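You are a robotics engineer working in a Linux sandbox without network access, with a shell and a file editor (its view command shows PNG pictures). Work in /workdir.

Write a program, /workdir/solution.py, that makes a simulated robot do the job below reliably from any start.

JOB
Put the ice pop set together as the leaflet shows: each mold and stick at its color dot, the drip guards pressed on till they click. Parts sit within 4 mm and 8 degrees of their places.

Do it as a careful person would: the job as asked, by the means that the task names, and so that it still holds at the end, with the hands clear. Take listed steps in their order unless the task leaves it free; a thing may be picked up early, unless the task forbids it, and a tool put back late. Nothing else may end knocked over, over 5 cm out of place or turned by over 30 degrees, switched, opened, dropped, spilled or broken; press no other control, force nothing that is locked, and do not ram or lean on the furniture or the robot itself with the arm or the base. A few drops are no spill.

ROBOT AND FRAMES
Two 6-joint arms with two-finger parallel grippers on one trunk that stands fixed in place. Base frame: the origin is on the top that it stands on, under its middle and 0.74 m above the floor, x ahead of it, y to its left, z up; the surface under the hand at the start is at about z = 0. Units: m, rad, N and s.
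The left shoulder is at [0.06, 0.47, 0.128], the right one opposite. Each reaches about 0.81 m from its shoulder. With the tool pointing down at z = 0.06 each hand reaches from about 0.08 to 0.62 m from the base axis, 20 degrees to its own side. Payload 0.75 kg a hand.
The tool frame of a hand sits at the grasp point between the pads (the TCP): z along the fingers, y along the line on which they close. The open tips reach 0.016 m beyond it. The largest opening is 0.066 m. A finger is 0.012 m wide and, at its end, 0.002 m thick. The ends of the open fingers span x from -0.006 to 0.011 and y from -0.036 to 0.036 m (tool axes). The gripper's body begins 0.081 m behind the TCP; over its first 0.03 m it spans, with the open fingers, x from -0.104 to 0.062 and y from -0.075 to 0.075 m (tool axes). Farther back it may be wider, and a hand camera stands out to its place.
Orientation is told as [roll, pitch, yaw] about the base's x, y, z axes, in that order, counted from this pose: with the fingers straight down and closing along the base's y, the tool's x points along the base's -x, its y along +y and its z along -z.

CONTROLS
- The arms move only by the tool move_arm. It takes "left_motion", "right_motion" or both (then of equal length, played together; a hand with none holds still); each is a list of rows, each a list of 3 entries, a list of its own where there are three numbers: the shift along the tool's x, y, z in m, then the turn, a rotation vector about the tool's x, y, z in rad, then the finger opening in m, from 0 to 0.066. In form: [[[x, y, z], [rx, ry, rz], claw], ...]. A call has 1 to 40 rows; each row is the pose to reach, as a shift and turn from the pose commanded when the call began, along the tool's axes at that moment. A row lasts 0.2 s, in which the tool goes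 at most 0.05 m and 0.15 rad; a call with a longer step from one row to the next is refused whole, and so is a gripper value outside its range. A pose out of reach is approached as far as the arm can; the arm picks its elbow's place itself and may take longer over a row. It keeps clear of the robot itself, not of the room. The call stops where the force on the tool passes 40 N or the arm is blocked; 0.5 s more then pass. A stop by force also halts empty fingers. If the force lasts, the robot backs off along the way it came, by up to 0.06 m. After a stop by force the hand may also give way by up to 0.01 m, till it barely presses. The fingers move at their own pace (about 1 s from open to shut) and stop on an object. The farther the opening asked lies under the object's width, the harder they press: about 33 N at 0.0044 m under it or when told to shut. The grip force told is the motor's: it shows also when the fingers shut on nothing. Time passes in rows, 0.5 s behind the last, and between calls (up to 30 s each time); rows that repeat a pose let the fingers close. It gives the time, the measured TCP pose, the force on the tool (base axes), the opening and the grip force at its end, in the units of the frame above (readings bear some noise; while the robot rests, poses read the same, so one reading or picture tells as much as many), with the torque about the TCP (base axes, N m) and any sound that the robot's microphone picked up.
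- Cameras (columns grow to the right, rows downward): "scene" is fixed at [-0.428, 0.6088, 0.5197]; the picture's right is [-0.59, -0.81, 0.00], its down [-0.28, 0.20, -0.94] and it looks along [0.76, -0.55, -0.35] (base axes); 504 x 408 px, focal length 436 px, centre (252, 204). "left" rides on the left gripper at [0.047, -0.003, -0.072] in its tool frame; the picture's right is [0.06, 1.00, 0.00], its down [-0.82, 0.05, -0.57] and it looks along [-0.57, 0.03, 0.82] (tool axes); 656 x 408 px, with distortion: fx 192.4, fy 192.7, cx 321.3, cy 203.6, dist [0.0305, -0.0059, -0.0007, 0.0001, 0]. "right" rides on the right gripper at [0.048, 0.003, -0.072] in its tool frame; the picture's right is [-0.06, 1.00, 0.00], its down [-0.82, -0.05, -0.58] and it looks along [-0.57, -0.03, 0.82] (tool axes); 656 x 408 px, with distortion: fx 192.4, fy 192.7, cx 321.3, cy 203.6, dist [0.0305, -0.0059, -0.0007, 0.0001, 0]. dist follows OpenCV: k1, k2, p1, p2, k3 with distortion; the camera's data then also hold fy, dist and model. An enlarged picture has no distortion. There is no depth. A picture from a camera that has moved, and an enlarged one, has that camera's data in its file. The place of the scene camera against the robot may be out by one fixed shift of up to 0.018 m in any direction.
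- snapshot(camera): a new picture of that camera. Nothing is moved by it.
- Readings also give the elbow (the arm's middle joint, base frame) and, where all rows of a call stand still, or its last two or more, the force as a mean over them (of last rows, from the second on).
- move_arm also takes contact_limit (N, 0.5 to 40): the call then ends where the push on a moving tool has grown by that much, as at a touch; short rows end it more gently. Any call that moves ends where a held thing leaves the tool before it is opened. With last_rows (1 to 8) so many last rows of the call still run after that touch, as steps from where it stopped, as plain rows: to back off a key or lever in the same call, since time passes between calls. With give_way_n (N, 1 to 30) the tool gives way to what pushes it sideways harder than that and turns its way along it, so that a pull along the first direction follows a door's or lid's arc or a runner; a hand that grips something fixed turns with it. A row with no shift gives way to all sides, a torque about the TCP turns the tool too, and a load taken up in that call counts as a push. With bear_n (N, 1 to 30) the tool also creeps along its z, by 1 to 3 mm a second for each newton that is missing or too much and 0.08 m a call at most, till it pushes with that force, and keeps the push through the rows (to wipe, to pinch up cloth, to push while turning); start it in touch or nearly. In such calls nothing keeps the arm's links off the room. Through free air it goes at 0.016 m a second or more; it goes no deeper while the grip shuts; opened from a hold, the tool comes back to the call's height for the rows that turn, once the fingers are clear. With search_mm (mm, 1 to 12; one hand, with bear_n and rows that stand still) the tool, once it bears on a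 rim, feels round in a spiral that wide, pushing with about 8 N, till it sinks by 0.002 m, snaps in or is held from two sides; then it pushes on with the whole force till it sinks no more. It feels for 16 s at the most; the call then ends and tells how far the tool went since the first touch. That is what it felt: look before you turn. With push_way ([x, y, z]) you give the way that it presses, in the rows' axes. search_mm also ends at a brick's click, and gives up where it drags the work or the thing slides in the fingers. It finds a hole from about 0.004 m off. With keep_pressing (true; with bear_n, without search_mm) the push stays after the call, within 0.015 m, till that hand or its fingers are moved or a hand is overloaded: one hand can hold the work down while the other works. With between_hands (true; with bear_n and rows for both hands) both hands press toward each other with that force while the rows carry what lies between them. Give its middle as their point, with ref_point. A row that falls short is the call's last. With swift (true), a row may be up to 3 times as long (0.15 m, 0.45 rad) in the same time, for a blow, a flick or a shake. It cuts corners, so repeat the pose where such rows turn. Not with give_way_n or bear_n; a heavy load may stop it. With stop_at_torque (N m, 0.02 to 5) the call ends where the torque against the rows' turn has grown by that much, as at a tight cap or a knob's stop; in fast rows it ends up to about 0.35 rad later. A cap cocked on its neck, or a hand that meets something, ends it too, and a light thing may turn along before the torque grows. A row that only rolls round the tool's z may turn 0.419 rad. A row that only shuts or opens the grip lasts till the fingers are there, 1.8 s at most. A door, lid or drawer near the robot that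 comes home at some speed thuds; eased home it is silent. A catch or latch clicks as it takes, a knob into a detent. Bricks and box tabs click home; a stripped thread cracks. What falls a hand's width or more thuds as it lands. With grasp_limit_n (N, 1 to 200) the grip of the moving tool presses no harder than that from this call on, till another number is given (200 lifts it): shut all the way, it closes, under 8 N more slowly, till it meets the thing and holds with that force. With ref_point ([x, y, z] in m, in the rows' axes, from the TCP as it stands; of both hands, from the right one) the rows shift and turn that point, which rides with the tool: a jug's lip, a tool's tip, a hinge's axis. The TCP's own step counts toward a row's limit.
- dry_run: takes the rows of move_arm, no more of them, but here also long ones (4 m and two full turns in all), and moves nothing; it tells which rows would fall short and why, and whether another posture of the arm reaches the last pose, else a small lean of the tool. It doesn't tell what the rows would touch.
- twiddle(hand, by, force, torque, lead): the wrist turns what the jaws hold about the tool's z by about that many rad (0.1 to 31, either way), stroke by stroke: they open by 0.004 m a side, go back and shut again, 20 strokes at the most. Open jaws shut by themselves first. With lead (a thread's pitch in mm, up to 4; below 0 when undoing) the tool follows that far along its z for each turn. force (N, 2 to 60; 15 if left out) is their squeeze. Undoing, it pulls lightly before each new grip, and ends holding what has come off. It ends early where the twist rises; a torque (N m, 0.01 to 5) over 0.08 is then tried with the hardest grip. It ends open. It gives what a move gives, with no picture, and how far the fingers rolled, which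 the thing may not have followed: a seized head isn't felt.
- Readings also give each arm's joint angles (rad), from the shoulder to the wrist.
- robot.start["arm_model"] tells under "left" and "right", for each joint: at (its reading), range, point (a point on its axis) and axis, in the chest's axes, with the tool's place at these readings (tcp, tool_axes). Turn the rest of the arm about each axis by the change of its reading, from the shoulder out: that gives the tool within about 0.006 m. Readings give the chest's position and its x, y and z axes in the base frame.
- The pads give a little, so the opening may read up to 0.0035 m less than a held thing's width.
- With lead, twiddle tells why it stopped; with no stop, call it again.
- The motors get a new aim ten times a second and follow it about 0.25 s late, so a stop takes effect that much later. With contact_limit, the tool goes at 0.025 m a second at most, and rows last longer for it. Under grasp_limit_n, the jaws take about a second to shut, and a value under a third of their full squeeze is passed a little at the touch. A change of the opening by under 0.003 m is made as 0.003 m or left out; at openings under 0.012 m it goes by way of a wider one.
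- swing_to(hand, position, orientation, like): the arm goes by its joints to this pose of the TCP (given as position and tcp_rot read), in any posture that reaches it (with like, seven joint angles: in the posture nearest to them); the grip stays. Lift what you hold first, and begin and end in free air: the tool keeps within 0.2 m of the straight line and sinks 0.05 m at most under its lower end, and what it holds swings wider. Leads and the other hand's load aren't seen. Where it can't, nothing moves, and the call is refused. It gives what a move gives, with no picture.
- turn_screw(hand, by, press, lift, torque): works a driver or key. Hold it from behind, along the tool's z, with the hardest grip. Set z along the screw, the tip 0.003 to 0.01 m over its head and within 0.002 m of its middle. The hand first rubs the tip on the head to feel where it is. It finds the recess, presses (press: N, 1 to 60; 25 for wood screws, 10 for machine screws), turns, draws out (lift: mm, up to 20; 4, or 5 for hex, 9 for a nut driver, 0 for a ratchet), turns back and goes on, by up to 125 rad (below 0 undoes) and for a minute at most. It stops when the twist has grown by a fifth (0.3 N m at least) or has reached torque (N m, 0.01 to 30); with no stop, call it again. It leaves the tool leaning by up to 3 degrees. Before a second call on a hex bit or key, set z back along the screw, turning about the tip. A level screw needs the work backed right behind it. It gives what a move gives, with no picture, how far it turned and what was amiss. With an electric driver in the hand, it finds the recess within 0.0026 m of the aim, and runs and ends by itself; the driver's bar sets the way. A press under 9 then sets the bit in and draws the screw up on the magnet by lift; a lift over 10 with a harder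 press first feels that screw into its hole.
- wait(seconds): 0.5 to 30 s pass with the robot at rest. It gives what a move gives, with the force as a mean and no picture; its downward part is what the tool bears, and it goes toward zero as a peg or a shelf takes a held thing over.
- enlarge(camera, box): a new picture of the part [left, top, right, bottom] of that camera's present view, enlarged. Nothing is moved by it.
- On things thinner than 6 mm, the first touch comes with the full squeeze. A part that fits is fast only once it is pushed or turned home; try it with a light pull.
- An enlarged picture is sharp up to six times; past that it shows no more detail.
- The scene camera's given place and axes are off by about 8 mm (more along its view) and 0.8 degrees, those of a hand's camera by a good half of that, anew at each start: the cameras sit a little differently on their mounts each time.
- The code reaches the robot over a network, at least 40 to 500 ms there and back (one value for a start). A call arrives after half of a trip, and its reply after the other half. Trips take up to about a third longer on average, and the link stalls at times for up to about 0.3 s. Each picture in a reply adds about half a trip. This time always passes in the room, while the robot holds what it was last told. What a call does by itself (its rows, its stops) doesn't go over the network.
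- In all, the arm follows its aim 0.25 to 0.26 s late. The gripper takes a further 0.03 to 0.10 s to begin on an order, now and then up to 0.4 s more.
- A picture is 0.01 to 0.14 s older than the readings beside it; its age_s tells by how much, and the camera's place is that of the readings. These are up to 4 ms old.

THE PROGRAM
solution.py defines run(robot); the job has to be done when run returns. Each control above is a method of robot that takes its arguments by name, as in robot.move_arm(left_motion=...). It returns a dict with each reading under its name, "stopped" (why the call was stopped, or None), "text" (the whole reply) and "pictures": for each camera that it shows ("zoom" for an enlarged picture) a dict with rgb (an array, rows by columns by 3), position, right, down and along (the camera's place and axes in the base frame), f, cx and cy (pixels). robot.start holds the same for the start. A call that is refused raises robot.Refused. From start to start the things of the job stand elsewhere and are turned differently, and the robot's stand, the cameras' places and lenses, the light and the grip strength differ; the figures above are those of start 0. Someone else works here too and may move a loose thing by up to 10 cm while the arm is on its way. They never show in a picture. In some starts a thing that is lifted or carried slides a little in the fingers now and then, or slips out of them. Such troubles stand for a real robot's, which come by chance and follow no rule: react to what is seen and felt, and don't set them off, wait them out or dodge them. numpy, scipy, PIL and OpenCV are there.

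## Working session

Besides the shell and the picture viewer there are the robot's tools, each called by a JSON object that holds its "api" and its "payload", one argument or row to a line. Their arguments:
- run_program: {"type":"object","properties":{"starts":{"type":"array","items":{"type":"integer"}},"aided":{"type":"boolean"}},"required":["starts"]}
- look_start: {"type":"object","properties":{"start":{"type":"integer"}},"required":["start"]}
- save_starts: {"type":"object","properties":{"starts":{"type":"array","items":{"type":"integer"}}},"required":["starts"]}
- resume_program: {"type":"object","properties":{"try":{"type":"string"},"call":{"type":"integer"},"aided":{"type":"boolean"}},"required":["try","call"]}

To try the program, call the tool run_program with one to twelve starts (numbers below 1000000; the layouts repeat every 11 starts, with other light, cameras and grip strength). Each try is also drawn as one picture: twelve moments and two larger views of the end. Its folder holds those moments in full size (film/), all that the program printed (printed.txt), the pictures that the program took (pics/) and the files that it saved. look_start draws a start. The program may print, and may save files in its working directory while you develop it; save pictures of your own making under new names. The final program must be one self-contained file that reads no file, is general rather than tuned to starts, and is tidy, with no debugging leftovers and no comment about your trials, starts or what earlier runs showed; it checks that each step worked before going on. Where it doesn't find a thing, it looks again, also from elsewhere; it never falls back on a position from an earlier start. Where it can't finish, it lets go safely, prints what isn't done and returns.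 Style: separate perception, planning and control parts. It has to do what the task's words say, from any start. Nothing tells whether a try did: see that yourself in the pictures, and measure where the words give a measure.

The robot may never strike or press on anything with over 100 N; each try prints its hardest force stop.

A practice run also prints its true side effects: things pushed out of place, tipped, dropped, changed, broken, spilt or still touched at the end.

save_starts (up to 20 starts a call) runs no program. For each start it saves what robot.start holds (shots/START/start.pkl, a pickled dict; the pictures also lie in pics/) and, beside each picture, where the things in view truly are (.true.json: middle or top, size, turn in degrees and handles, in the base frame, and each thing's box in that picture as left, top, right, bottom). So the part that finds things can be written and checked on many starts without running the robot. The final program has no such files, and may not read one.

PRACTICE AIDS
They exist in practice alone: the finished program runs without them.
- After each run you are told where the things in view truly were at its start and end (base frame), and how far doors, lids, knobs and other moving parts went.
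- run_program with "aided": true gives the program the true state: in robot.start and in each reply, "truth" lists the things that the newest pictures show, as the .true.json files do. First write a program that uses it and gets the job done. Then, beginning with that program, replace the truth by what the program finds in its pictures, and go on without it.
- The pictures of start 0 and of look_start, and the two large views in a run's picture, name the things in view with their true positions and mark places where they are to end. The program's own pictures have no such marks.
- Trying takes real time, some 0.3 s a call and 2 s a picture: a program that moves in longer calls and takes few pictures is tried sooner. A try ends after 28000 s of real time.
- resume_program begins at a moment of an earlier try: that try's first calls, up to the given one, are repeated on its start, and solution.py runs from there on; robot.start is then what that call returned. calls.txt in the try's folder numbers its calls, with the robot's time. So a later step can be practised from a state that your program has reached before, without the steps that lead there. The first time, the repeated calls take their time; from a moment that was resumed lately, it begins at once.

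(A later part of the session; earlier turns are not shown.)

```bash
cd /workdir/dev; export OMP_NUM_THREADS=1 OPENBLAS_NUM_THREADS=1; python st1.py "drip guard" 022 023 | cut -c6- | sed 's/est c//; s/true c//; s/lean//; s/tilt//g' | awk '{$1=$1};1' | paste - - | column -t -s$'\t'; grep -h -B3 "does not sit right" ../runs/02[23]*/trace.txt | grep -B3 "stick does" | cut -c1-110; grep -h "press " ../runs/02[23]*/trace.txt | awk '{print $5, $NF}' | tr -d ']' | tr '\n' ' '
```

```text
 901 #423   refit drip guard q0.87 f0.99 a0.49 n188 d -0.3 0.4 -0.3 deg 0.0 0.0 0.1 
 909 #429   in hand q0.92 f0.83 a0.54 n46 d -0.1 2.4 3.4 deg -0.8 0.4 -0.1 
 918 #433   in hand q0.85 f0.56 a0.11 n12 d -0.1 0.1 -0.0 deg 0.0 0.0 0.0 
Trouble: the orange stick does not sit right.
--
1274 #460   refit drip guard q0.69 f0.91 a0.46 n149 d 0.1 0.5 -0.2 deg -0.2 -0.1 0.1 
1285 #466   in hand q0.79 f0.98 a0.69 n42 d -0.2 -0.7 -1.2 deg 0.3 -0.1 -0.2 
1295 #470   in hand q0.74 f0.89 a0.32 n10 d 0.7 -1.5 3.7 deg -0.0 0.1 0.1 
Trouble: the red stick does not sit right.
--
1373 #509   refit drip guard q0.70 f0.86 a0.37 n152 d 0.1 0.1 -0.4 deg -0.3 0.0 0.1 
1385 #516   in hand q0.93 f0.99 a0.68 n56 d 0.1 0.2 0.5 deg -0.5 -0.1 0.1 
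1395 #520   in hand q0.82 f0.95 a0.38 n12 d -0.2 0.1 2.8 deg 0.0 0.1 0.1 
Trouble: the orange stick does not sit right.
--
1501 #570   refit drip guard q0.71 f0.99 a0.74 n144 d -0.6 0.7 -0.4 deg 0.3 0.1 -0.3 
1511 #576   in hand q0.79 f0.97 a0.63 n50 d -0.1 -0.7 -0.5 deg -0.2 0.1 -0.2 
1521 #580   in hand q0.87 f0.76 a0.24 n15 d -0.0 0.6 3.0 deg -0.0 0.2 0.0 
Trouble: the blue stick does not sit right.
--
3808 #1304   refit drip guard q0.68 f0.99 a0.49 n150 d -0.2 0.1 -0.1 deg 0.1 -0.0 -0.1 
3818 #1311   in hand q0.75 f0.67 a0.44 n47 d -0.1 0.3 0.4 deg -0.0 -0.1 -0.8 
3827 #1315   in hand q0.84 f0.80 a0.28 n13 d -0.1 -0.7 1.6 deg -0.0 0.4 0.3 
Trouble: the orange stick does not sit right.
--
 871 #420   refit drip guard q0.74 f0.99 a0.61 n164 d -0.2 0.4 -0.0 deg -0.0 0.0 -0.2 
 879 #426   in hand q0.82 f0.99 a0.68 n41 d -0.1 2.3 3.6 deg -0.3 0.4 -0.1 
 887 #430   in hand q0.86 f0.95 a0.33 n13 d -0.2 0.4 0.7 deg 0.0 0.0 0.0 
Trouble: the red stick does not sit right.
True 20.7 True  True 18.9 True 17.2 True 19.7 True 18.8 True  True 19.6 True 18.1 True 18.1 True 22.2 True 19.5 True 13.7 True 20.7 True 18.6 True 23.5 True 17.5 True 20.1 True  True 24.7 True 16.7 True 18.9 True 16.5 True 26.3 True 19.9 True 19.8 True 17.1 True 24.3 True 25.8 True 19.9 True  True 18.1 True 15.7 True 24.4 True 25.8 True 25.6 True  True 18.5 True 22.8 True 14.6 True 19.7 True 20.2 True 24.3 True 14.9 True 17.9 True  True 17.9 True 18.5 True 23.1 True 17.8 True  True 23.7 bash: column: command not found
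```

```bash
cd /workdir/dev; export OMP_NUM_THREADS=1 OPENBLAS_NUM_THREADS=1; python st1.py stick 022 023 | cut -c6- | sed 's/est c//; s/true c//; s/lean//; s/tilt//g' | awk '{$1=$1};1' > out/sticks.txt; wc -l out/sticks.txt; cut -d'|' -f1,4 out/sticks.txt | sed 's/| err//' | paste -d'|' - - - ; echo; python st1.py "drip guard" 022 023 | cut -c6- | sed 's/est c//; s/true c//; s/lean//; s/tilt//g' | awk '{$1=$1};1' | cut -d'|' -f1,4 | sed 's/| err//' | paste -d'|' - - -
```

```text
74 out/sticks.txt
0 #483 r -21 w 9  0.4 -0.1 -1.8 line.|0 #493 r -20 w 9  0.1 -0.1 -1.4 ok|0 #517 r -31 w 9  0.2 -2.4 -2.5 ok
0 #541 r -30 w 9  -0.0 -2.1 -2.5 ok|0 #561 r -5 w 9  0.0 -0.1 -0.9 ok|0 #567 r -7 w 9  0.3 -0.3 -2.1 line.
0 #577 r -6 w 9  0.3 -0.3 -2.5 ok|1 #406 r -14 w 9  0.2 -1.4 -1.9 ok|1 #430 r -12 w 9  0.4 0.4 -1.2 ok
1 #454 r -14 w 9  0.3 -1.1 -2.2 ok|1 #478 r -13 w 9  0.2 -0.6 -1.2 ok|2 #340 r -20 w 9  0.3 -0.1 -0.5 line.
2 #350 r -20 w 9  0.0 0.2 -1.0 ok|2 #374 r -30 w 9  -0.3 -0.6 -0.1 line.|2 #383 r -30 w 9  -0.2 -0.5 0.5 ok
2 #406 r -31 w 9  0.0 2.2 -2.0 ok|2 #429 r -21 w 9  0.2 -0.7 -0.2 ok|2 #444 r -21 w 9  1.4 0.3 0.1 ok
3 #331 r -23 w 9  -0.7 -1.3 -0.8 ok|3 #355 r -23 w 9  -0.6 -2.0 -1.2 line.|3 #364 r -24 w 9  -0.5 -1.9 -1.9 ok
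3 #387 r -15 w 9  -0.9 -2.0 -0.5 line.|3 #398 r -18 w 9  -1.1 -0.8 -0.4 ok|3 #422 r -14 w 9  -0.7 -1.3 -3.6 ok
4 #321 r -14 w 9  -0.2 1.3 -1.4 line.|4 #332 r -14 w 9  0.4 1.7 -2.1 ok|4 #354 r -12 w 9  -0.6 -1.2 -1.9 ok
4 #378 r -14 w 9  -0.7 -0.9 -2.6 line.|4 #389 r -13 w 9  -0.4 -1.8 -2.0 ok|4 #413 r -24 w 9  -0.5 -5.5 -6.7 ok
5 #390 r -30 w 9  -0.5 0.6 -0.6 ok|5 #414 r -31 w 9  -0.9 0.2 -1.0 ok|5 #437 r -22 w 9  -0.1 0.3 -0.7 ok
5 #459 r -21 w 9  0.4 0.0 -0.3 ok|10 #423 r -31 w 9  -1.2 -5.8 -5.2 ok|10 #445 r -29 w 9  -0.7 -0.2 -1.2 ok
10 #469 r -29 w 9  -0.4 -2.3 -2.2 line.|10 #478 r -29 w 9  -0.9 -2.0 -2.2 ok|10 #501 r -30 w 9  -0.9 -3.2 -2.5 ok
11 #466 r -24 w 9  1.2 -6.4 -9.1 ok|11 #477 r -21 w 9  0.7 -1.8 -1.5 ok|11 #482 r -22 w 9  0.7 -1.5 -2.0 ok
11 #505 r -21 w 9  0.9 -4.7 -6.4 line.|11 #516 r -21 w 9  1.1 -5.0 -6.2 ok|11 #531 r -21 w 9  0.5 -4.2 -6.4 ok
11 #553 r -29 w 9  -0.0 -3.6 -2.8 ok|11 #576 r -33 w 9  -0.2 -6.1 -4.6 ok|11 #591 r -33 w 9  0.2 -6.5 -5.0 ok
12 #379 r -13 w 9  -0.5 -0.5 -1.0 ok|12 #413 r -14 w 9  -0.2 -0.4 -1.5 ok|12 #435 r -13 w 9  -0.6 -0.9 -1.2 ok
12 #459 r -13 w 9  -0.2 -1.3 -1.3 ok|13 #464 r -21 w 9  0.2 -0.6 -1.0 ok|13 #486 r -21 w 9  0.6 0.6 -1.5 ok
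13 #508 r -20 w 9  1.3 0.7 -0.2 ok|13 #530 r -13 w 9  0.7 -0.1 -1.8 ok|14 #1231 r -24 w 9  -0.2 -3.0 -2.9 ok
14 #1253 r -30 w 9  -0.1 -3.3 -4.5 ok|14 #1277 r -20 w 9  0.2 -1.4 -3.1 ok|14 #1311 r -24 w 9  0.3 -3.8 -5.2 ok
14 #1326 r -23 w 9  -0.4 -1.7 -1.2 line.|14 #1337 r -24 w 9  -0.6 -0.6 -1.6 ok|16 #369 r -31 w 9  0.3 0.3 -1.5 ok
16 #393 r -29 w 9  0.2 -1.4 -0.2 line.|16 #403 r -30 w 9  -0.3 -1.4 -1.4 ok|16 #426 r -22 w 9  -0.1 0.0 -1.0 ok
16 #440 r -21 w 9  -0.7 0.3 -1.1 ok|16 #464 r -13 w 9  0.3 -0.7 -2.2 ok|8 #642 r -21 w 9  0.8 0.9 -1.4 ok
8 #668 r -29 w 9  1.2 0.2 -1.2 ok|8 #692 r -22 w 9  -0.5 1.2 -2.1 ok|8 #716 r -13 w 9  1.0 0.3 -1.9 line.
8 #727 r -13 w 9  0.3 0.1 -1.6 line.|8 #738 r -13 w 9  0.2 0.9 -2.3 ok|

0 #337 r 0 w35  -0.3 0.7 -0.8 ok|0 #373 r -0 w35  0.7 0.1 -0.1 ok|0 #403 r -0 w35  0.2 0.5 -0.8 ok
0 #452 r -0 w35  -0.4 -0.3 -0.0 ok|1 #281 r 1 w35  -0.3 0.2 -0.6 ok|1 #310 r 0 w35  0.5 -0.2 -1.1 ok
1 #343 r 0 w35  0.0 -0.8 -0.8 ok|1 #374 r 1 w35  -0.2 0.3 -1.3 ok|2 #216 r 1 w35  -0.4 -1.0 -1.2 ok
2 #247 r 0 w35  0.9 -1.0 -1.1 ok|2 #278 r 1 w35  0.7 0.7 -1.2 ok|2 #308 r 0 w35  0.9 -0.3 -0.6 ok
3 #210 r 1 w35  -0.2 -1.7 -1.3 ok|3 #240 r -0 w35  0.1 -0.7 -0.7 ok|3 #269 r 1 w35  0.0 -0.1 0.0 ok
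3 #301 r 43 w58  0.4 -0.2 -0.6 ok|4 #193 r 1 w35  -0.9 0.2 -0.1 ok|4 #224 r 0 w35  -0.1 -0.6 -0.3 ok
4 #256 r 0 w35  -0.4 0.2 -0.3 ok|4 #288 r 1 w35  -0.3 -0.7 -0.6 ok|5 #248 r 0 w35  0.3 1.0 -0.5 ok
5 #278 r 0 w35  -0.1 0.1 -0.3 ok|5 #307 r 1 w35  -0.3 -0.3 0.1 ok|5 #359 r -0 w35  0.7 -0.0 -0.8 ok
10 #294 r 1 w35  -0.9 0.6 -0.6 ok|10 #325 r -0 w35  -0.5 0.9 -0.8 ok|10 #360 r 0 w35  -0.2 -1.5 0.0 ok
10 #391 r 0 w35  0.2 -0.7 -0.3 ok|11 #322 r 1 w35  -0.3 -0.4 -0.1 ok|11 #354 r 1 w35  0.2 -0.7 -0.8 ok
11 #392 r -1 w57  0.8 0.5 -0.9 line.|11 #403 r -1 w57  -0.4 0.9 0.0 ok|11 #433 r 14 w35  0.1 -0.8 -0.8 ok
12 #258 r 1 w35  -0.3 -1.2 -0.8 ok|12 #287 r 0 w35  0.1 -0.2 -0.1 ok|12 #317 r 0 w35  -0.3 -0.2 -0.9 ok
12 #347 r -0 w35  0.2 -0.3 -0.4 ok|13 #345 r 1 w35  -0.5 -0.0 -0.5 ok|13 #374 r 0 w35  1.2 0.7 0.0 ok
13 #404 r 0 w35  0.9 -0.5 -0.6 ok|13 #434 r 0 w35  -0.1 -0.6 -0.7 ok|14 #542 r -1 w35  1.1 -1.5 -1.1 ok
14 #674 r 0 w35  0.7 -0.1 -0.6 ok|14 #1077 r 23 w57  0.4 0.2 -0.8 ok|14 #1082 r 19 w57  0.6 0.4 -2.1 ok
14 #1166 r 1 w35  -0.8 0.1 -1.0 ok|14 #1202 r 1 w35  -0.3 0.2 -1.4 ok|16 #214 r 1 w35  -0.2 0.0 -0.5 ok
16 #245 r 0 w35  0.2 0.3 -0.4 line.|16 #256 r 0 w35  0.5 0.9 -0.5 ok|16 #287 r 1 w35  0.2 0.6 -0.2 ok
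16 #338 r -0 w35  -0.0 -0.6 -0.2 ok|8 #493 r -14 w35  0.7 -0.3 -0.9 ok|8 #525 r 0 w35  -0.0 -0.0 -0.7 ok
8 #557 r 0 w35  0.1 -0.3 -1.2 ok|8 #612 r 0 w35  0.4 -0.2 -0.4 ok|
```

```bash
cd /workdir; wc -l src/*.py; ls dev runs | head -120
```

```text
   125 src/a_geometry.py
   107 src/b_robot.py
   182 src/c_parts.py
   446 src/d_perception.py
    72 src/e_calibration.py
   167 src/e_scene.py
   355 src/f_planning.py
   238 src/h_control.py
   410 src/j_job.py
  2102 total
dev:
__pycache__
all.sh
cal_015_start22.pkl
cal_015_start23.pkl
cal_015_start28.pkl
cal_start0.pkl
cal_start3.pkl
e1.py
e2.py
e3.py
e4.py
e5.py
ed.py
ef.py
fake.py
fb.pkl
g.txt
lay.py
lib.py
m.txt
mont.py
o0.txt
out
plot.py
record.py
replay.py
rl.py
s.txt
sightings.pkl
sim.py
sol.py
st1.py
standviews.pkl
t1.py
t10.py
t11.py
t12.py
t13.py
t14.py
t15.py
t16.py
t17.py
t18.py
t19.py
t2.py
t20.py
t21.py
t22.py
t23.py
t3.py
t30.py
t31.py
t32.py
t33.py
t34.py
t35.py
t36.py
t37.py
t38.py
t39.py
t4.py
t40.py
t41.py
t42.py
t43.py
t44.py
t44b.py
t45.py
t46.py
t47.py
t5.py
t6.py
t7.py
t8.py
t9.py
trace_hooks.py
v.py
x_close.py
x_data.py
x_dry.py
x_fine.py
x_trace.py

runs:
002_start1
003_start0
004_start0
005_start0
006_start0
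006_start3
007_start0
008_start0
009_start0
010_start0
011_start0
012_start0
013_start0
014_start0
015_start22
015_start23
015_start28
016_start0
017_start0
018_start0
019_start0
020_start0
021_start4
022_start0
022_start1
022_start2
022_start3
022_start4
022_start5
023_start10
023_start11
023_start12
023_start13
023_start14
023_start15
```

```bash
cd /workdir; cat src/a_geometry.py src/b_robot.py src/c_parts.py
```

```text
"""Puts the ice pop set together: molds into the stand, drip guards pressed on, sticks through the guards.

The file runs from the general to the particular: geometry, models, perception, planning, control, and the job.
Poses are 4 x 4 matrices in the base frame; most functions take stacks of them as well.
"""
import itertools
from dataclasses import dataclass, replace

import cv2
import numpy as np
from scipy import ndimage
from scipy.spatial import ConvexHull
from scipy.spatial.transform import Rotation

# ---------------------------------------------------------------------------------------------------------------------
# Geometry
# ---------------------------------------------------------------------------------------------------------------------

X, Y, Z = 0, 1, 2
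MM = 0.001
DEG = np.pi / 180


def make_pose(rotation, position):
    rotation, position = np.asarray(rotation, float), np.asarray(position, float)
    pose = np.zeros(np.broadcast_shapes(rotation.shape[:-2], position.shape[:-1]) + (4, 4))
    pose[..., :3, :3], pose[..., :3, 3], pose[..., 3, 3] = rotation, position, 1
    return pose


def shift(x=0.0, y=0.0, z=0.0):
    return make_pose(np.eye(3), np.stack(np.broadcast_arrays(x, y, z), -1))


def turn(axis, angle):
    i, j = (axis + 1) % 3, (axis + 2) % 3
    pose = np.zeros(np.shape(angle) + (4, 4))
    pose[..., axis, axis] = pose[..., 3, 3] = 1
    pose[..., i, i] = pose[..., j, j] = np.cos(angle)
    pose[..., j, i], pose[..., i, j] = np.sin(angle), -np.sin(angle)
    return pose


def invert(pose):
    back = np.swapaxes(pose[..., :3, :3], -1, -2)
    return make_pose(back, -(back @ pose[..., :3, 3:])[..., 0])


def place_points(pose, points):
    return points @ np.swapaxes(pose[..., :3, :3], -1, -2) + pose[..., None, :3, 3]


def from_twist(twist):
    """The pose of a shift (first three numbers) and a rotation vector (last three)."""
    twist = np.asarray(twist, float)
    rotation = Rotation.from_rotvec(twist[..., 3:].reshape(-1, 3)).as_matrix()
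    return make_pose(rotation.reshape(twist.shape[:-1] + (3, 3)), twist[..., :3])


def to_twist(pose):
    vector = Rotation.from_matrix(pose[..., :3, :3].reshape(-1, 3, 3)).as_rotvec()
    return np.concatenate([pose[..., :3, 3], vector.reshape(pose.shape[:-2] + (3,))], -1)


def blend(start, end, shares):
    """Poses on the straight way from one pose to another."""
    twist = to_twist(invert(start) @ end)
    return start[..., None, :, :] @ from_twist(np.asarray(shares)[:, None] * twist[..., None, :])


def length(vectors):
    return np.linalg.norm(vectors, axis=-1)


def unit(vectors):
    return vectors / (length(vectors)[..., None] + 1e-12)


def apart(first, second):
    """Distance and angle between two poses."""
    twist = to_twist(invert(first) @ second)
    return length(twist[..., :3]), length(twist[..., 3:])


def heading_of(pose):
    return np.arctan2(pose[..., Y, X], pose[..., X, X])


def levelled(pose, height):
    return shift(pose[X, 3], pose[Y, 3], height) @ turn(Z, heading_of(pose))


def combinations(*axes):
    """Flat arrays that run through every combination of the given values."""
    return [values.ravel() for values in np.meshgrid(*axes, indexing="ij")]


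def rounded_outline(half_x, half_y, radius, z, facets=4):
    """Corners of a rounded rectangle, counterclockwise."""
    corners = []
    for quarter, (sx, sy) in enumerate([(1, 1), (-1, 1), (-1, -1), (1, -1)]):
        for angle in (quarter + np.linspace(0, 1, facets + 1)) * np.pi / 2:
            corners.append([sx * (half_x - radius) + radius * np.cos(angle),
                            sy * (half_y - radius) + radius * np.sin(angle), z])
    return np.array(corners)


@dataclass
class Block:
    """An obstacle: a box whose edges along its z are rounded."""
    pose: np.ndarray
    half: tuple
    radius: float = 0.0

    def distance(self, points):
        beyond = np.abs((points - self.pose[:3, 3]) @ self.pose[:3, :3]) - self.half
        x, y, z = beyond[:, X] + self.radius, beyond[:, Y] + self.radius, beyond[:, Z]
        side = np.hypot(np.maximum(x, 0), np.maximum(y, 0)) + np.minimum(np.maximum(x, y), 0) - self.radius
        return np.hypot(np.maximum(side, 0), np.maximum(z, 0)) + np.minimum(np.maximum(side, z), 0)

    @staticmethod
    def rod(start, end, radius):
        start, end = np.asarray(start, float), np.asarray(end, float)
        rotation = Rotation.align_vectors([end - start], [[0, 0, 1]])[0].as_matrix()
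        return Block(make_pose(rotation, (start + end) / 2), (radius, radius, length(end - start) / 2), radius)
# ---------------------------------------------------------------------------------------------------------------------
# Models: the robot
# ---------------------------------------------------------------------------------------------------------------------

SIDES = ("left", "right")
SHOULDER = {"left": np.array([0.06, 0.47, 0.128]), "right": np.array([0.06, -0.47, 0.128])}
JOINT_SIGNS = {"left": np.array([-1, 1, 1, -1, 1, -1]), "right": np.ones(6)}
JOINT_AXES = (Z, Y, Y, X, Y, X)
JOINT_LOW = np.array([-2.9, -1.72, 0.45, -1.9, 0.3, -2.97])
JOINT_HIGH = np.array([2.9, 1.17, 2.9, 1.9, 2.14, 2.97])
UPPER_ARM, FOREARM, HAND = (0.06, 0.0, 0.3), 0.3, 0.2
POINTING_DOWN = turn(Y, np.pi)
WIDEST = 0.066

# Cross sections of a finger from its tip back: z, least and greatest x, inner and outer face beyond the jaw's line.
FINGER_SECTIONS = MM * np.array([(16, -3, 10, 0, 2), (0, -9, 15, 1.5, 10), (-20, -17, 21, 4, 21),
                                 (-45, -27, 29, 7, 30), (-75, -19, 20, 8, 30)])
# The rest of the hand as boxes (x from, to, y from, to, z from, to): rail, camera, motor, bracket, wrist.
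HAND_BOXES = MM * np.array([(-22, 22, -77, 77, -99, -76), (25, 62, -16, 16, -95, -70), (-40, 28, -30, 30, -135, -95),
                            (-118, -40, -26, 26, -138, -95), (-32, 32, -38, 38, -222, -135)])
FIXED_BLOCKS = [Block.rod((0, 0, 0), (0, 0, 0.046), 0.049), Block.rod((0, 0, 0), (0, 0, 0.1), 0.041),
                Block.rod((0, 0, 0.09), (-0.26, 0, 0.8), 0.024)]
for _x, _y, _z in SHOULDER.values():
    FIXED_BLOCKS += [Block.rod((_x, _y, 0), (_x, _y, height), radius) for height, radius in ((0.012, 0.108), (0.08, 0.074), (0.17, 0.062))]
    FIXED_BLOCKS += [Block(shift(_x - 0.14, _y, 0.03), (0.07, 0.06, 0.03))]
# The robot itself keeps its hands, as if they were wide open, this far from its feet.
KEEP_OUT = [Block.rod((x, y, -0.1), (x, y, 0.09), 0.112) for x, y, _ in SHOULDER.values()] + FIXED_BLOCKS[:3]


def link_poses(side, joints):
    """The poses of the six joints and, last, of the tool."""
    joints = np.asarray(joints, float) - [0, 0, np.pi / 2, 0, 0, 0]
    steps = [shift(*SHOULDER[side]), np.eye(4), shift(*UPPER_ARM), shift(FOREARM), np.eye(4), np.eye(4)]
    poses = [np.eye(4)]
    for index, (step, axis) in enumerate(zip(steps, JOINT_AXES)):
        poses.append(poses[-1] @ step @ turn(axis, joints[..., index]))
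    return poses[1:] + [poses[-1] @ shift(HAND) @ turn(Y, np.pi / 2)]


def tool_pose(side, joints):
    return link_poses(side, joints)[-1]


def solve_joints(side, pose):
    """The elbow-up joint angles for a tool pose; not a number where it is out of reach."""
    wrist = pose[..., :3, 3] - HAND * pose[..., :3, Z] - SHOULDER[side]
    upper, reach = length(UPPER_ARM), length(wrist)
    with np.errstate(invalid="ignore"):
        at_shoulder = np.arccos((upper ** 2 + reach ** 2 - FOREARM ** 2) / (2 * upper * reach))
        at_elbow = np.arccos((upper ** 2 + FOREARM ** 2 - reach ** 2) / (2 * upper * FOREARM))
    waist = np.arctan2(wrist[..., Y], wrist[..., X])
    upper_rise = np.arctan2(wrist[..., Z], length(wrist[..., :2])) + at_shoulder
    forearm_dip = np.pi - at_elbow - upper_rise
    shoulder = np.arctan2(UPPER_ARM[Z], UPPER_ARM[X]) - upper_rise
    rest = invert(turn(Z, waist) @ turn(Y, forearm_dip)) @ pose @ turn(Y, -np.pi / 2)
    return np.stack([waist, shoulder, forearm_dip + np.pi / 2 - shoulder, np.arctan2(rest[..., 1, 0], -rest[..., 2, 0]),
                     np.arccos(np.clip(rest[..., 0, 0], -1, 1)), np.arctan2(rest[..., 0, 1], rest[..., 0, 2])], -1)


def joint_room(joints):
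    """How far the joints are from a limit, or from putting the wrist over the waist; below zero where out of reach."""
    shoulder, elbow = joints[..., 1], joints[..., 2]
    ahead = UPPER_ARM[X] * np.cos(shoulder) + UPPER_ARM[Z] * np.sin(shoulder) + FOREARM * np.sin(shoulder + elbow)
    return np.nan_to_num(np.minimum(np.minimum(joints - JOINT_LOW, JOINT_HIGH - joints).min(-1), 5 * ahead - 0.3), nan=-1.0)


def jacobian(side, joints, point=None):
    """Shift of a point on the tool and turn of the tool (rows) for a turn of each joint (columns)."""
    *poses, tool = link_poses(side, joints)
    point = tool[..., :3, 3] if point is None else point
    return np.stack([np.concatenate([np.cross(pose[..., :3, axis], point - pose[..., :3, 3]), pose[..., :3, axis]], -1)
                     for pose, axis in zip(poses, JOINT_AXES)], -1)


def gravity_load(side, joints):
    """Roughly the torque of the arm's weight on each joint."""
    poses = link_poses(side, joints)
    masses = [(1, 0.8, (0.04, 0, 0.2)), (2, 0.73, (0.19, 0, 0)), (4, 0.11, (0.046, 0, 0)), (5, 0.5, (0.11, 0, 0.01))]
    load = np.zeros(np.shape(joints))
    for link, mass, centre in masses:
        point = place_points(poses[link], np.array([centre]))[..., 0, :]
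        load[..., :link + 1] -= 9.81 * mass * jacobian(side, joints, point)[..., Z, :link + 1]
    return load


def finger_corners(opening, sign, sections=FINGER_SECTIONS):
    return np.array([(x, sign * (opening / 2 + y), z) for z, *rest in sections for x in rest[:2] for y in rest[2:]])


def box_surface(box, spacing):
    axes = [np.linspace(low, high, int(np.ceil((high - low) / spacing)) + 1) for low, high in np.reshape(box, (3, 2))]
    points = np.stack(combinations(*axes), -1)
    return points[np.isclose(points[..., None], np.reshape(box, (3, 2))).any((1, 2))]


def hand_spheres(opening):
    """Spheres (x, y, z, radius) that cover the hand with the margin that it needs."""
    spheres = []
    for z in MM * np.array([16, 12, 7, 0, -8, -17, -27, -38, -50, -62, -74]):
        low, high, inner, outer = [np.interp(-z, -FINGER_SECTIONS[:, 0], column) for column in FINGER_SECTIONS.T[1:]]
        spheres += [(x, sign * (opening / 2 + y), z, 1.2 * MM + 0.04 * (0.016 - z)) for sign in (-1, 1)
                    for x in np.linspace(low, high, 3 if z > -0.01 else 4) for y in (inner, outer)]
    spheres += [(*point, 7 * MM) for point in BODY_POINTS]
    return np.array(spheres)


BODY_POINTS = np.vstack([box_surface(box, spacing) for box, spacing in zip(HAND_BOXES, (0.023, 0.02, 0.04, 0.027, 0.045))])
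# ---------------------------------------------------------------------------------------------------------------------
# Models: the parts. Each has its origin in its middle, z up as it finally stands, x across its thin side.
# ---------------------------------------------------------------------------------------------------------------------

CONTOUR, CREASE, MARK = 0, 1, 2


def loft(*outlines):
    """The corners of a convex piece from outlines given in millimetres."""
    return MM * np.vstack([rounded_outline(*outline) for outline in outlines])


def edge_samples(start, end, first, second, kind, spacing):
    """Rows of point, direction, the normals of the faces on either side, kind and length, along one edge."""
    count = max(1, round(length(end - start) / spacing))
    return [[*(start + (index + 0.5) / count * (end - start)), *unit(end - start), *first, *second, kind,
             length(end - start) / count] for index in range(count)]


class Shape:
    """A part as convex pieces, with flat outlines (marks) on top or below, some seen through a rim (window)."""

    def __init__(self, name, pieces, marks=(), window=None, spacing=2.5 * MM, marks_only=False):
        self.name, self.window = name, window
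        self.corners, self.planes, self.main_planes, rows = np.vstack(pieces), [], [], []
        self.half = np.abs(self.corners).max(0)
        self.pieces = pieces
        for corners in pieces:
            hull = ConvexHull(corners)
            self.planes.append(np.unique(hull.equations.round(7), axis=0))
            normals = np.vstack([np.eye(3), -np.eye(3)])
            if np.ptp(corners[:, Z]) > 0.08:
                normals = hull.equations[np.argmax(normals @ hull.equations[:, :3].T, 1), :3]
            self.main_planes.append(np.float32(np.column_stack([normals, -(normals @ corners.T).max(1)])))
            for facet, corner in itertools.product(range(len(hull.simplices)), range(3)):
                other = hull.neighbors[facet, corner]
                first, second = hull.equations[facet, :3], hull.equations[other, :3]
                if other > facet and first @ second < 0.99999 and not marks_only:
                    start, end = corners[np.delete(hull.simplices[facet], corner)]
                    rows += edge_samples(start, end, first, second, CREASE if first @ second < 0.3 else CONTOUR, spacing)
        for corners in marks:
            facing = (0, 0, np.sign(corners[0, Z]))
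            for start, end in zip(corners, np.roll(corners, -1, 0)):
                if length(end - start) > 1e-6:
                    rows += edge_samples(start, end, facing, facing, MARK, spacing)
        rows = np.array(rows)
        self.points, self.directions, self.first, self.second = np.split(rows[:, :12], 4, 1)
        self.kinds, self.lengths = rows[:, 12], rows[:, 13]
        self.filling = self.samples(48)
        self.boxes = [np.column_stack([corners.min(0), corners.max(0)]) for corners in pieces]

    def samples(self, count, margin=1.0 * MM):
        """Points that fill the part, evenly up to its corners."""
        points = np.random.default_rng(0).uniform(-1, 1, (6000, 3)) * self.half
        points = points[np.any([(points @ planes[:, :3].T + planes[:, 3]).max(1) < -margin for planes in self.planes], 0)]
        chosen, gaps = [], length(points)
        for _ in range(count):
            chosen.append(points[np.argmax(gaps)])
            gaps = np.minimum(gaps if len(chosen) > 1 else np.inf, length(points - chosen[-1]))
        return np.array(chosen)

    def resting(self, rotation):
        """The pose with this rotation in which the part touches the table."""
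        return shift(z=-place_points(rotation, self.corners)[..., Z].min(-1)) @ rotation

    def hides(self, eye, points):
        """Which points (in the part's frame) lie behind the part as seen from the eye."""
        hidden = np.zeros(len(points), bool)
        for planes in self.planes:
            at_eye, at_points = planes[:, :3] @ eye + planes[:, 3] + 2e-4, points @ planes[:, :3].T + planes[:, 3] + 2e-4
            with np.errstate(divide="ignore", invalid="ignore"):
                crossing = at_eye / (at_eye - at_points)
            enters = np.where(at_eye > 0, np.where(at_points < 0, crossing, 2), 0).max(1)
            leaves = np.where((at_eye <= 0) & (at_points > 0), crossing, 1).min(1)
            hidden |= enters < leaves
        return hidden

    def met_by(self, eyes, rays):
        """For each eye and its row of rays (in the part's frame): which meet the part, taken with sharp corners."""
        met = False
        for planes in self.main_planes:
            slopes = np.float32(rays) @ planes[:, :3].T + np.float32(1e-9)
            crossing = -np.float32(eyes @ planes[:, :3].T + planes[:, 3])[:, None] / slopes
            met = met | (np.where(slopes < 0, crossing, 0).max(-1) < np.where(slopes > 0, crossing, np.inf).min(-1))
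        return met

    def edges_seen(self, eye):
        """The indices of the edge samples that show from the eye, and which of them lie on the outline."""
        rays = unit(eye - self.points)
        first, second = (self.first * rays).sum(1), (self.second * rays).sum(1)
        mark = self.kinds == MARK
        outline = ~mark & (first * second < 0)
        seen = outline | ((self.kinds == CREASE) & (first > 0.15) & (second > 0.15))
        seen[seen] = ~self.hides(eye, self.points[seen])
        through = first > 0.15
        if self.window is not None:
            depth = (self.half[Z] - np.abs(self.points[:, Z])) / np.maximum(first, 0.15)
            through &= (depth < 1e-4) | (np.abs(self.points + rays * depth[:, None])[:, :2] < self.window).all(1)
        indices = np.flatnonzero(seen | (mark & through))
        return indices, outline[indices]


SLOT_PITCH, SLOT_Y, DOT_Y = 0.062, 0.008, -0.034
SLOT_X = (np.arange(4) - 1.5) * SLOT_PITCH
DOTS = [loft((7.8, 7.8, 7.8, 9.3)) + (x, DOT_Y, 0) for x in SLOT_X]
STAND = Shape("stand", [loft((130, 50, 9.5, -9), (130, 50, 9.5, 9))],
              [loft((130, 50, 9.5, 9))] + [loft((12, 23, 4.5, 9)) + (x, SLOT_Y, 0) for x in SLOT_X] + DOTS,
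              spacing=5 * MM, marks_only=True)
MOLD = Shape("mold", [loft((9.7, 21.4, 2.5, -44.3), (14, 25, 5.3, 44.5))], [loft((12, 23, 3.5, 44.5))])
GUARD = Shape("drip guard", [loft((18, 29, 5.8, -1.5), (18, 29, 5.8, 9)), loft((10.7, 21.9, 2.4, -9), (10.7, 21.9, 2.4, -1))],
              [loft((15.6, 26.6, 4.4, 9)), loft((15.4, 26.5, 4.4, 1.6)), loft((2.7, 7.2, 0.5, 1.2)), loft((2.7, 7.2, 0.5, -9))],
              window=(15.6 * MM, 26.6 * MM))
STICK = Shape("stick", [(loft((21.8, 10.8, 3.5, -5), (21.8, 10.8, 3.5, 5)) + (34.1 * MM, 0, 0))[:, ::-1],
                        MM * np.array([(x, y * side, z) for x in (-1.5, 1.5) for side in (-1, 1)
                                       for y, z in ((3, -56), (5.7, -48), (5.7, 13))])])

STICK.lengths[STICK.points[:, Z] < 0.1 * MM - STICK.half[Z]] *= 4  # its short tip tells the most about its lean

# The ways in which each part can lie: a turn about one of its axes, in degrees.
RESTS = {STAND: [(X, 0)],
         MOLD: [(X, 0), (X, 180)] + [(axis, angle) for axis in (X, Y) for angle in (70, 88, 106)],
         GUARD: [(X, 0), (X, 180)] + [(axis, angle) for axis in (X, Y) for angle in (25, 55, 90, 155)],
         STICK: [(X, 0), (X, 90), (Y, 70), (Y, 90), (Y, 110)]}
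BOARD_TOP = 0.008
MOLD_BOARD_HALF, STICK_BOARD_HALF = np.array([0.085, 0.105]), np.array([0.1, 0.12])
MOLD_HOLDERS = [shift(x, y, 0.012) for x in (-0.042, 0.042) for y in (-0.052, 0.052)]
MOLD_HOLDER_HALF, STICK_HOLDER_HALF = (0.02, 0.031, 0.012), (0.014, 0.014, 0.022)


@dataclass
class Step:
    """How one kind of part goes onto what comes before it (its base), and how it is handled."""
    base: Shape
    seat: float  # height of its middle over that of its base
    depth: float  # how far it sinks into its base
    leeway: tuple  # how far off its foot may be, across and along, and still go in
    lift: float  # how far it has to rise to come free of a holder
    grips: tuple  # heights at which it can be gripped, the best first
    asides: tuple  # how far off its axis it can be gripped, as a share of the way to its edge
    leans: tuple  # how far the hand may lean against it, in degrees; above zero it points to the camera's side
    setbacks: tuple  # how far the pads may stay short of its middle
    wide_cost: float  # drawback of a grip across its wide side
    lookout: tuple  # how far aside of and above its entry it is held to see the base
    drops: tuple  # how far over its seat it may be let go
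    rests: tuple  # the ways in which it may be put down for a new grip


ANY_LEAN = (0, 180) + tuple(sign * lean for lean in (15, 30, 42, 52, 65, 90, 135) for sign in (-1, 1))
STEPS = {MOLD: Step(STAND, seat=0.0395, depth=0.014, leeway=(0.002, 0.0018), lift=0.04, grips=(0.028, 0.01), asides=(0,), leans=ANY_LEAN,
                    setbacks=(0, 0.004, 0.008), wide_cost=0.3, lookout=(0.02, 0.035), drops=(0,),
                    rests=((X, 0), (Y, 87.2), (X, 87.7))),
         GUARD: Step(MOLD, seat=0.0475, depth=0.007, leeway=(0.0014, 0.0014), lift=0.03, grips=(0.004,), asides=(0, -0.45, 0.45), leans=ANY_LEAN,
                     setbacks=(0, 0.003, 0.006, 0.0085, 0.011), wide_cost=1.0, lookout=(0.03, 0.035), drops=(0,),
                     rests=((X, 0), (Y, 90), (X, 90))),
         STICK: Step(GUARD, seat=-0.011, depth=0.068, leeway=(0.001, 0.0025), lift=0.05, grips=(0.038,), asides=(0,), leans=(12, 20, 30, -53, -58),
                     setbacks=(0, 0.004, 0.008, 0.011), wide_cost=0.8, lookout=(0.0, 0.022), drops=(0, 0.02, 0.035),
                     rests=((X, 90), (Y, 90)))}
TRAY_FLOOR = 1.4 * MM


def seat_on_base(shape, slot):
    return shift(*((SLOT_X[slot], SLOT_Y) if shape is MOLD else (0, 0)), STEPS[shape].seat)


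@dataclass(eq=False)
class Part:
    shape: Shape
    colour: int
    pose: np.ndarray
    slot: int = None  # at which slot it is seated

    @property
    def fixed(self):
        return self.shape is STAND or self.slot is not None

    def blocks(self):
        return [Block(self.pose @ shift(*box.mean(1)), np.ptp(box, axis=1) / 2, 1.5 * MM) for box in self.shape.boxes]

    def spheres(self):
        """Spheres (x, y, z, radius) that cover the part."""
        points = place_points(self.pose, np.vstack([box_surface(box, 0.015) for box in self.shape.boxes]))
        return np.column_stack([points, np.full(len(points), 2 * MM)])
```

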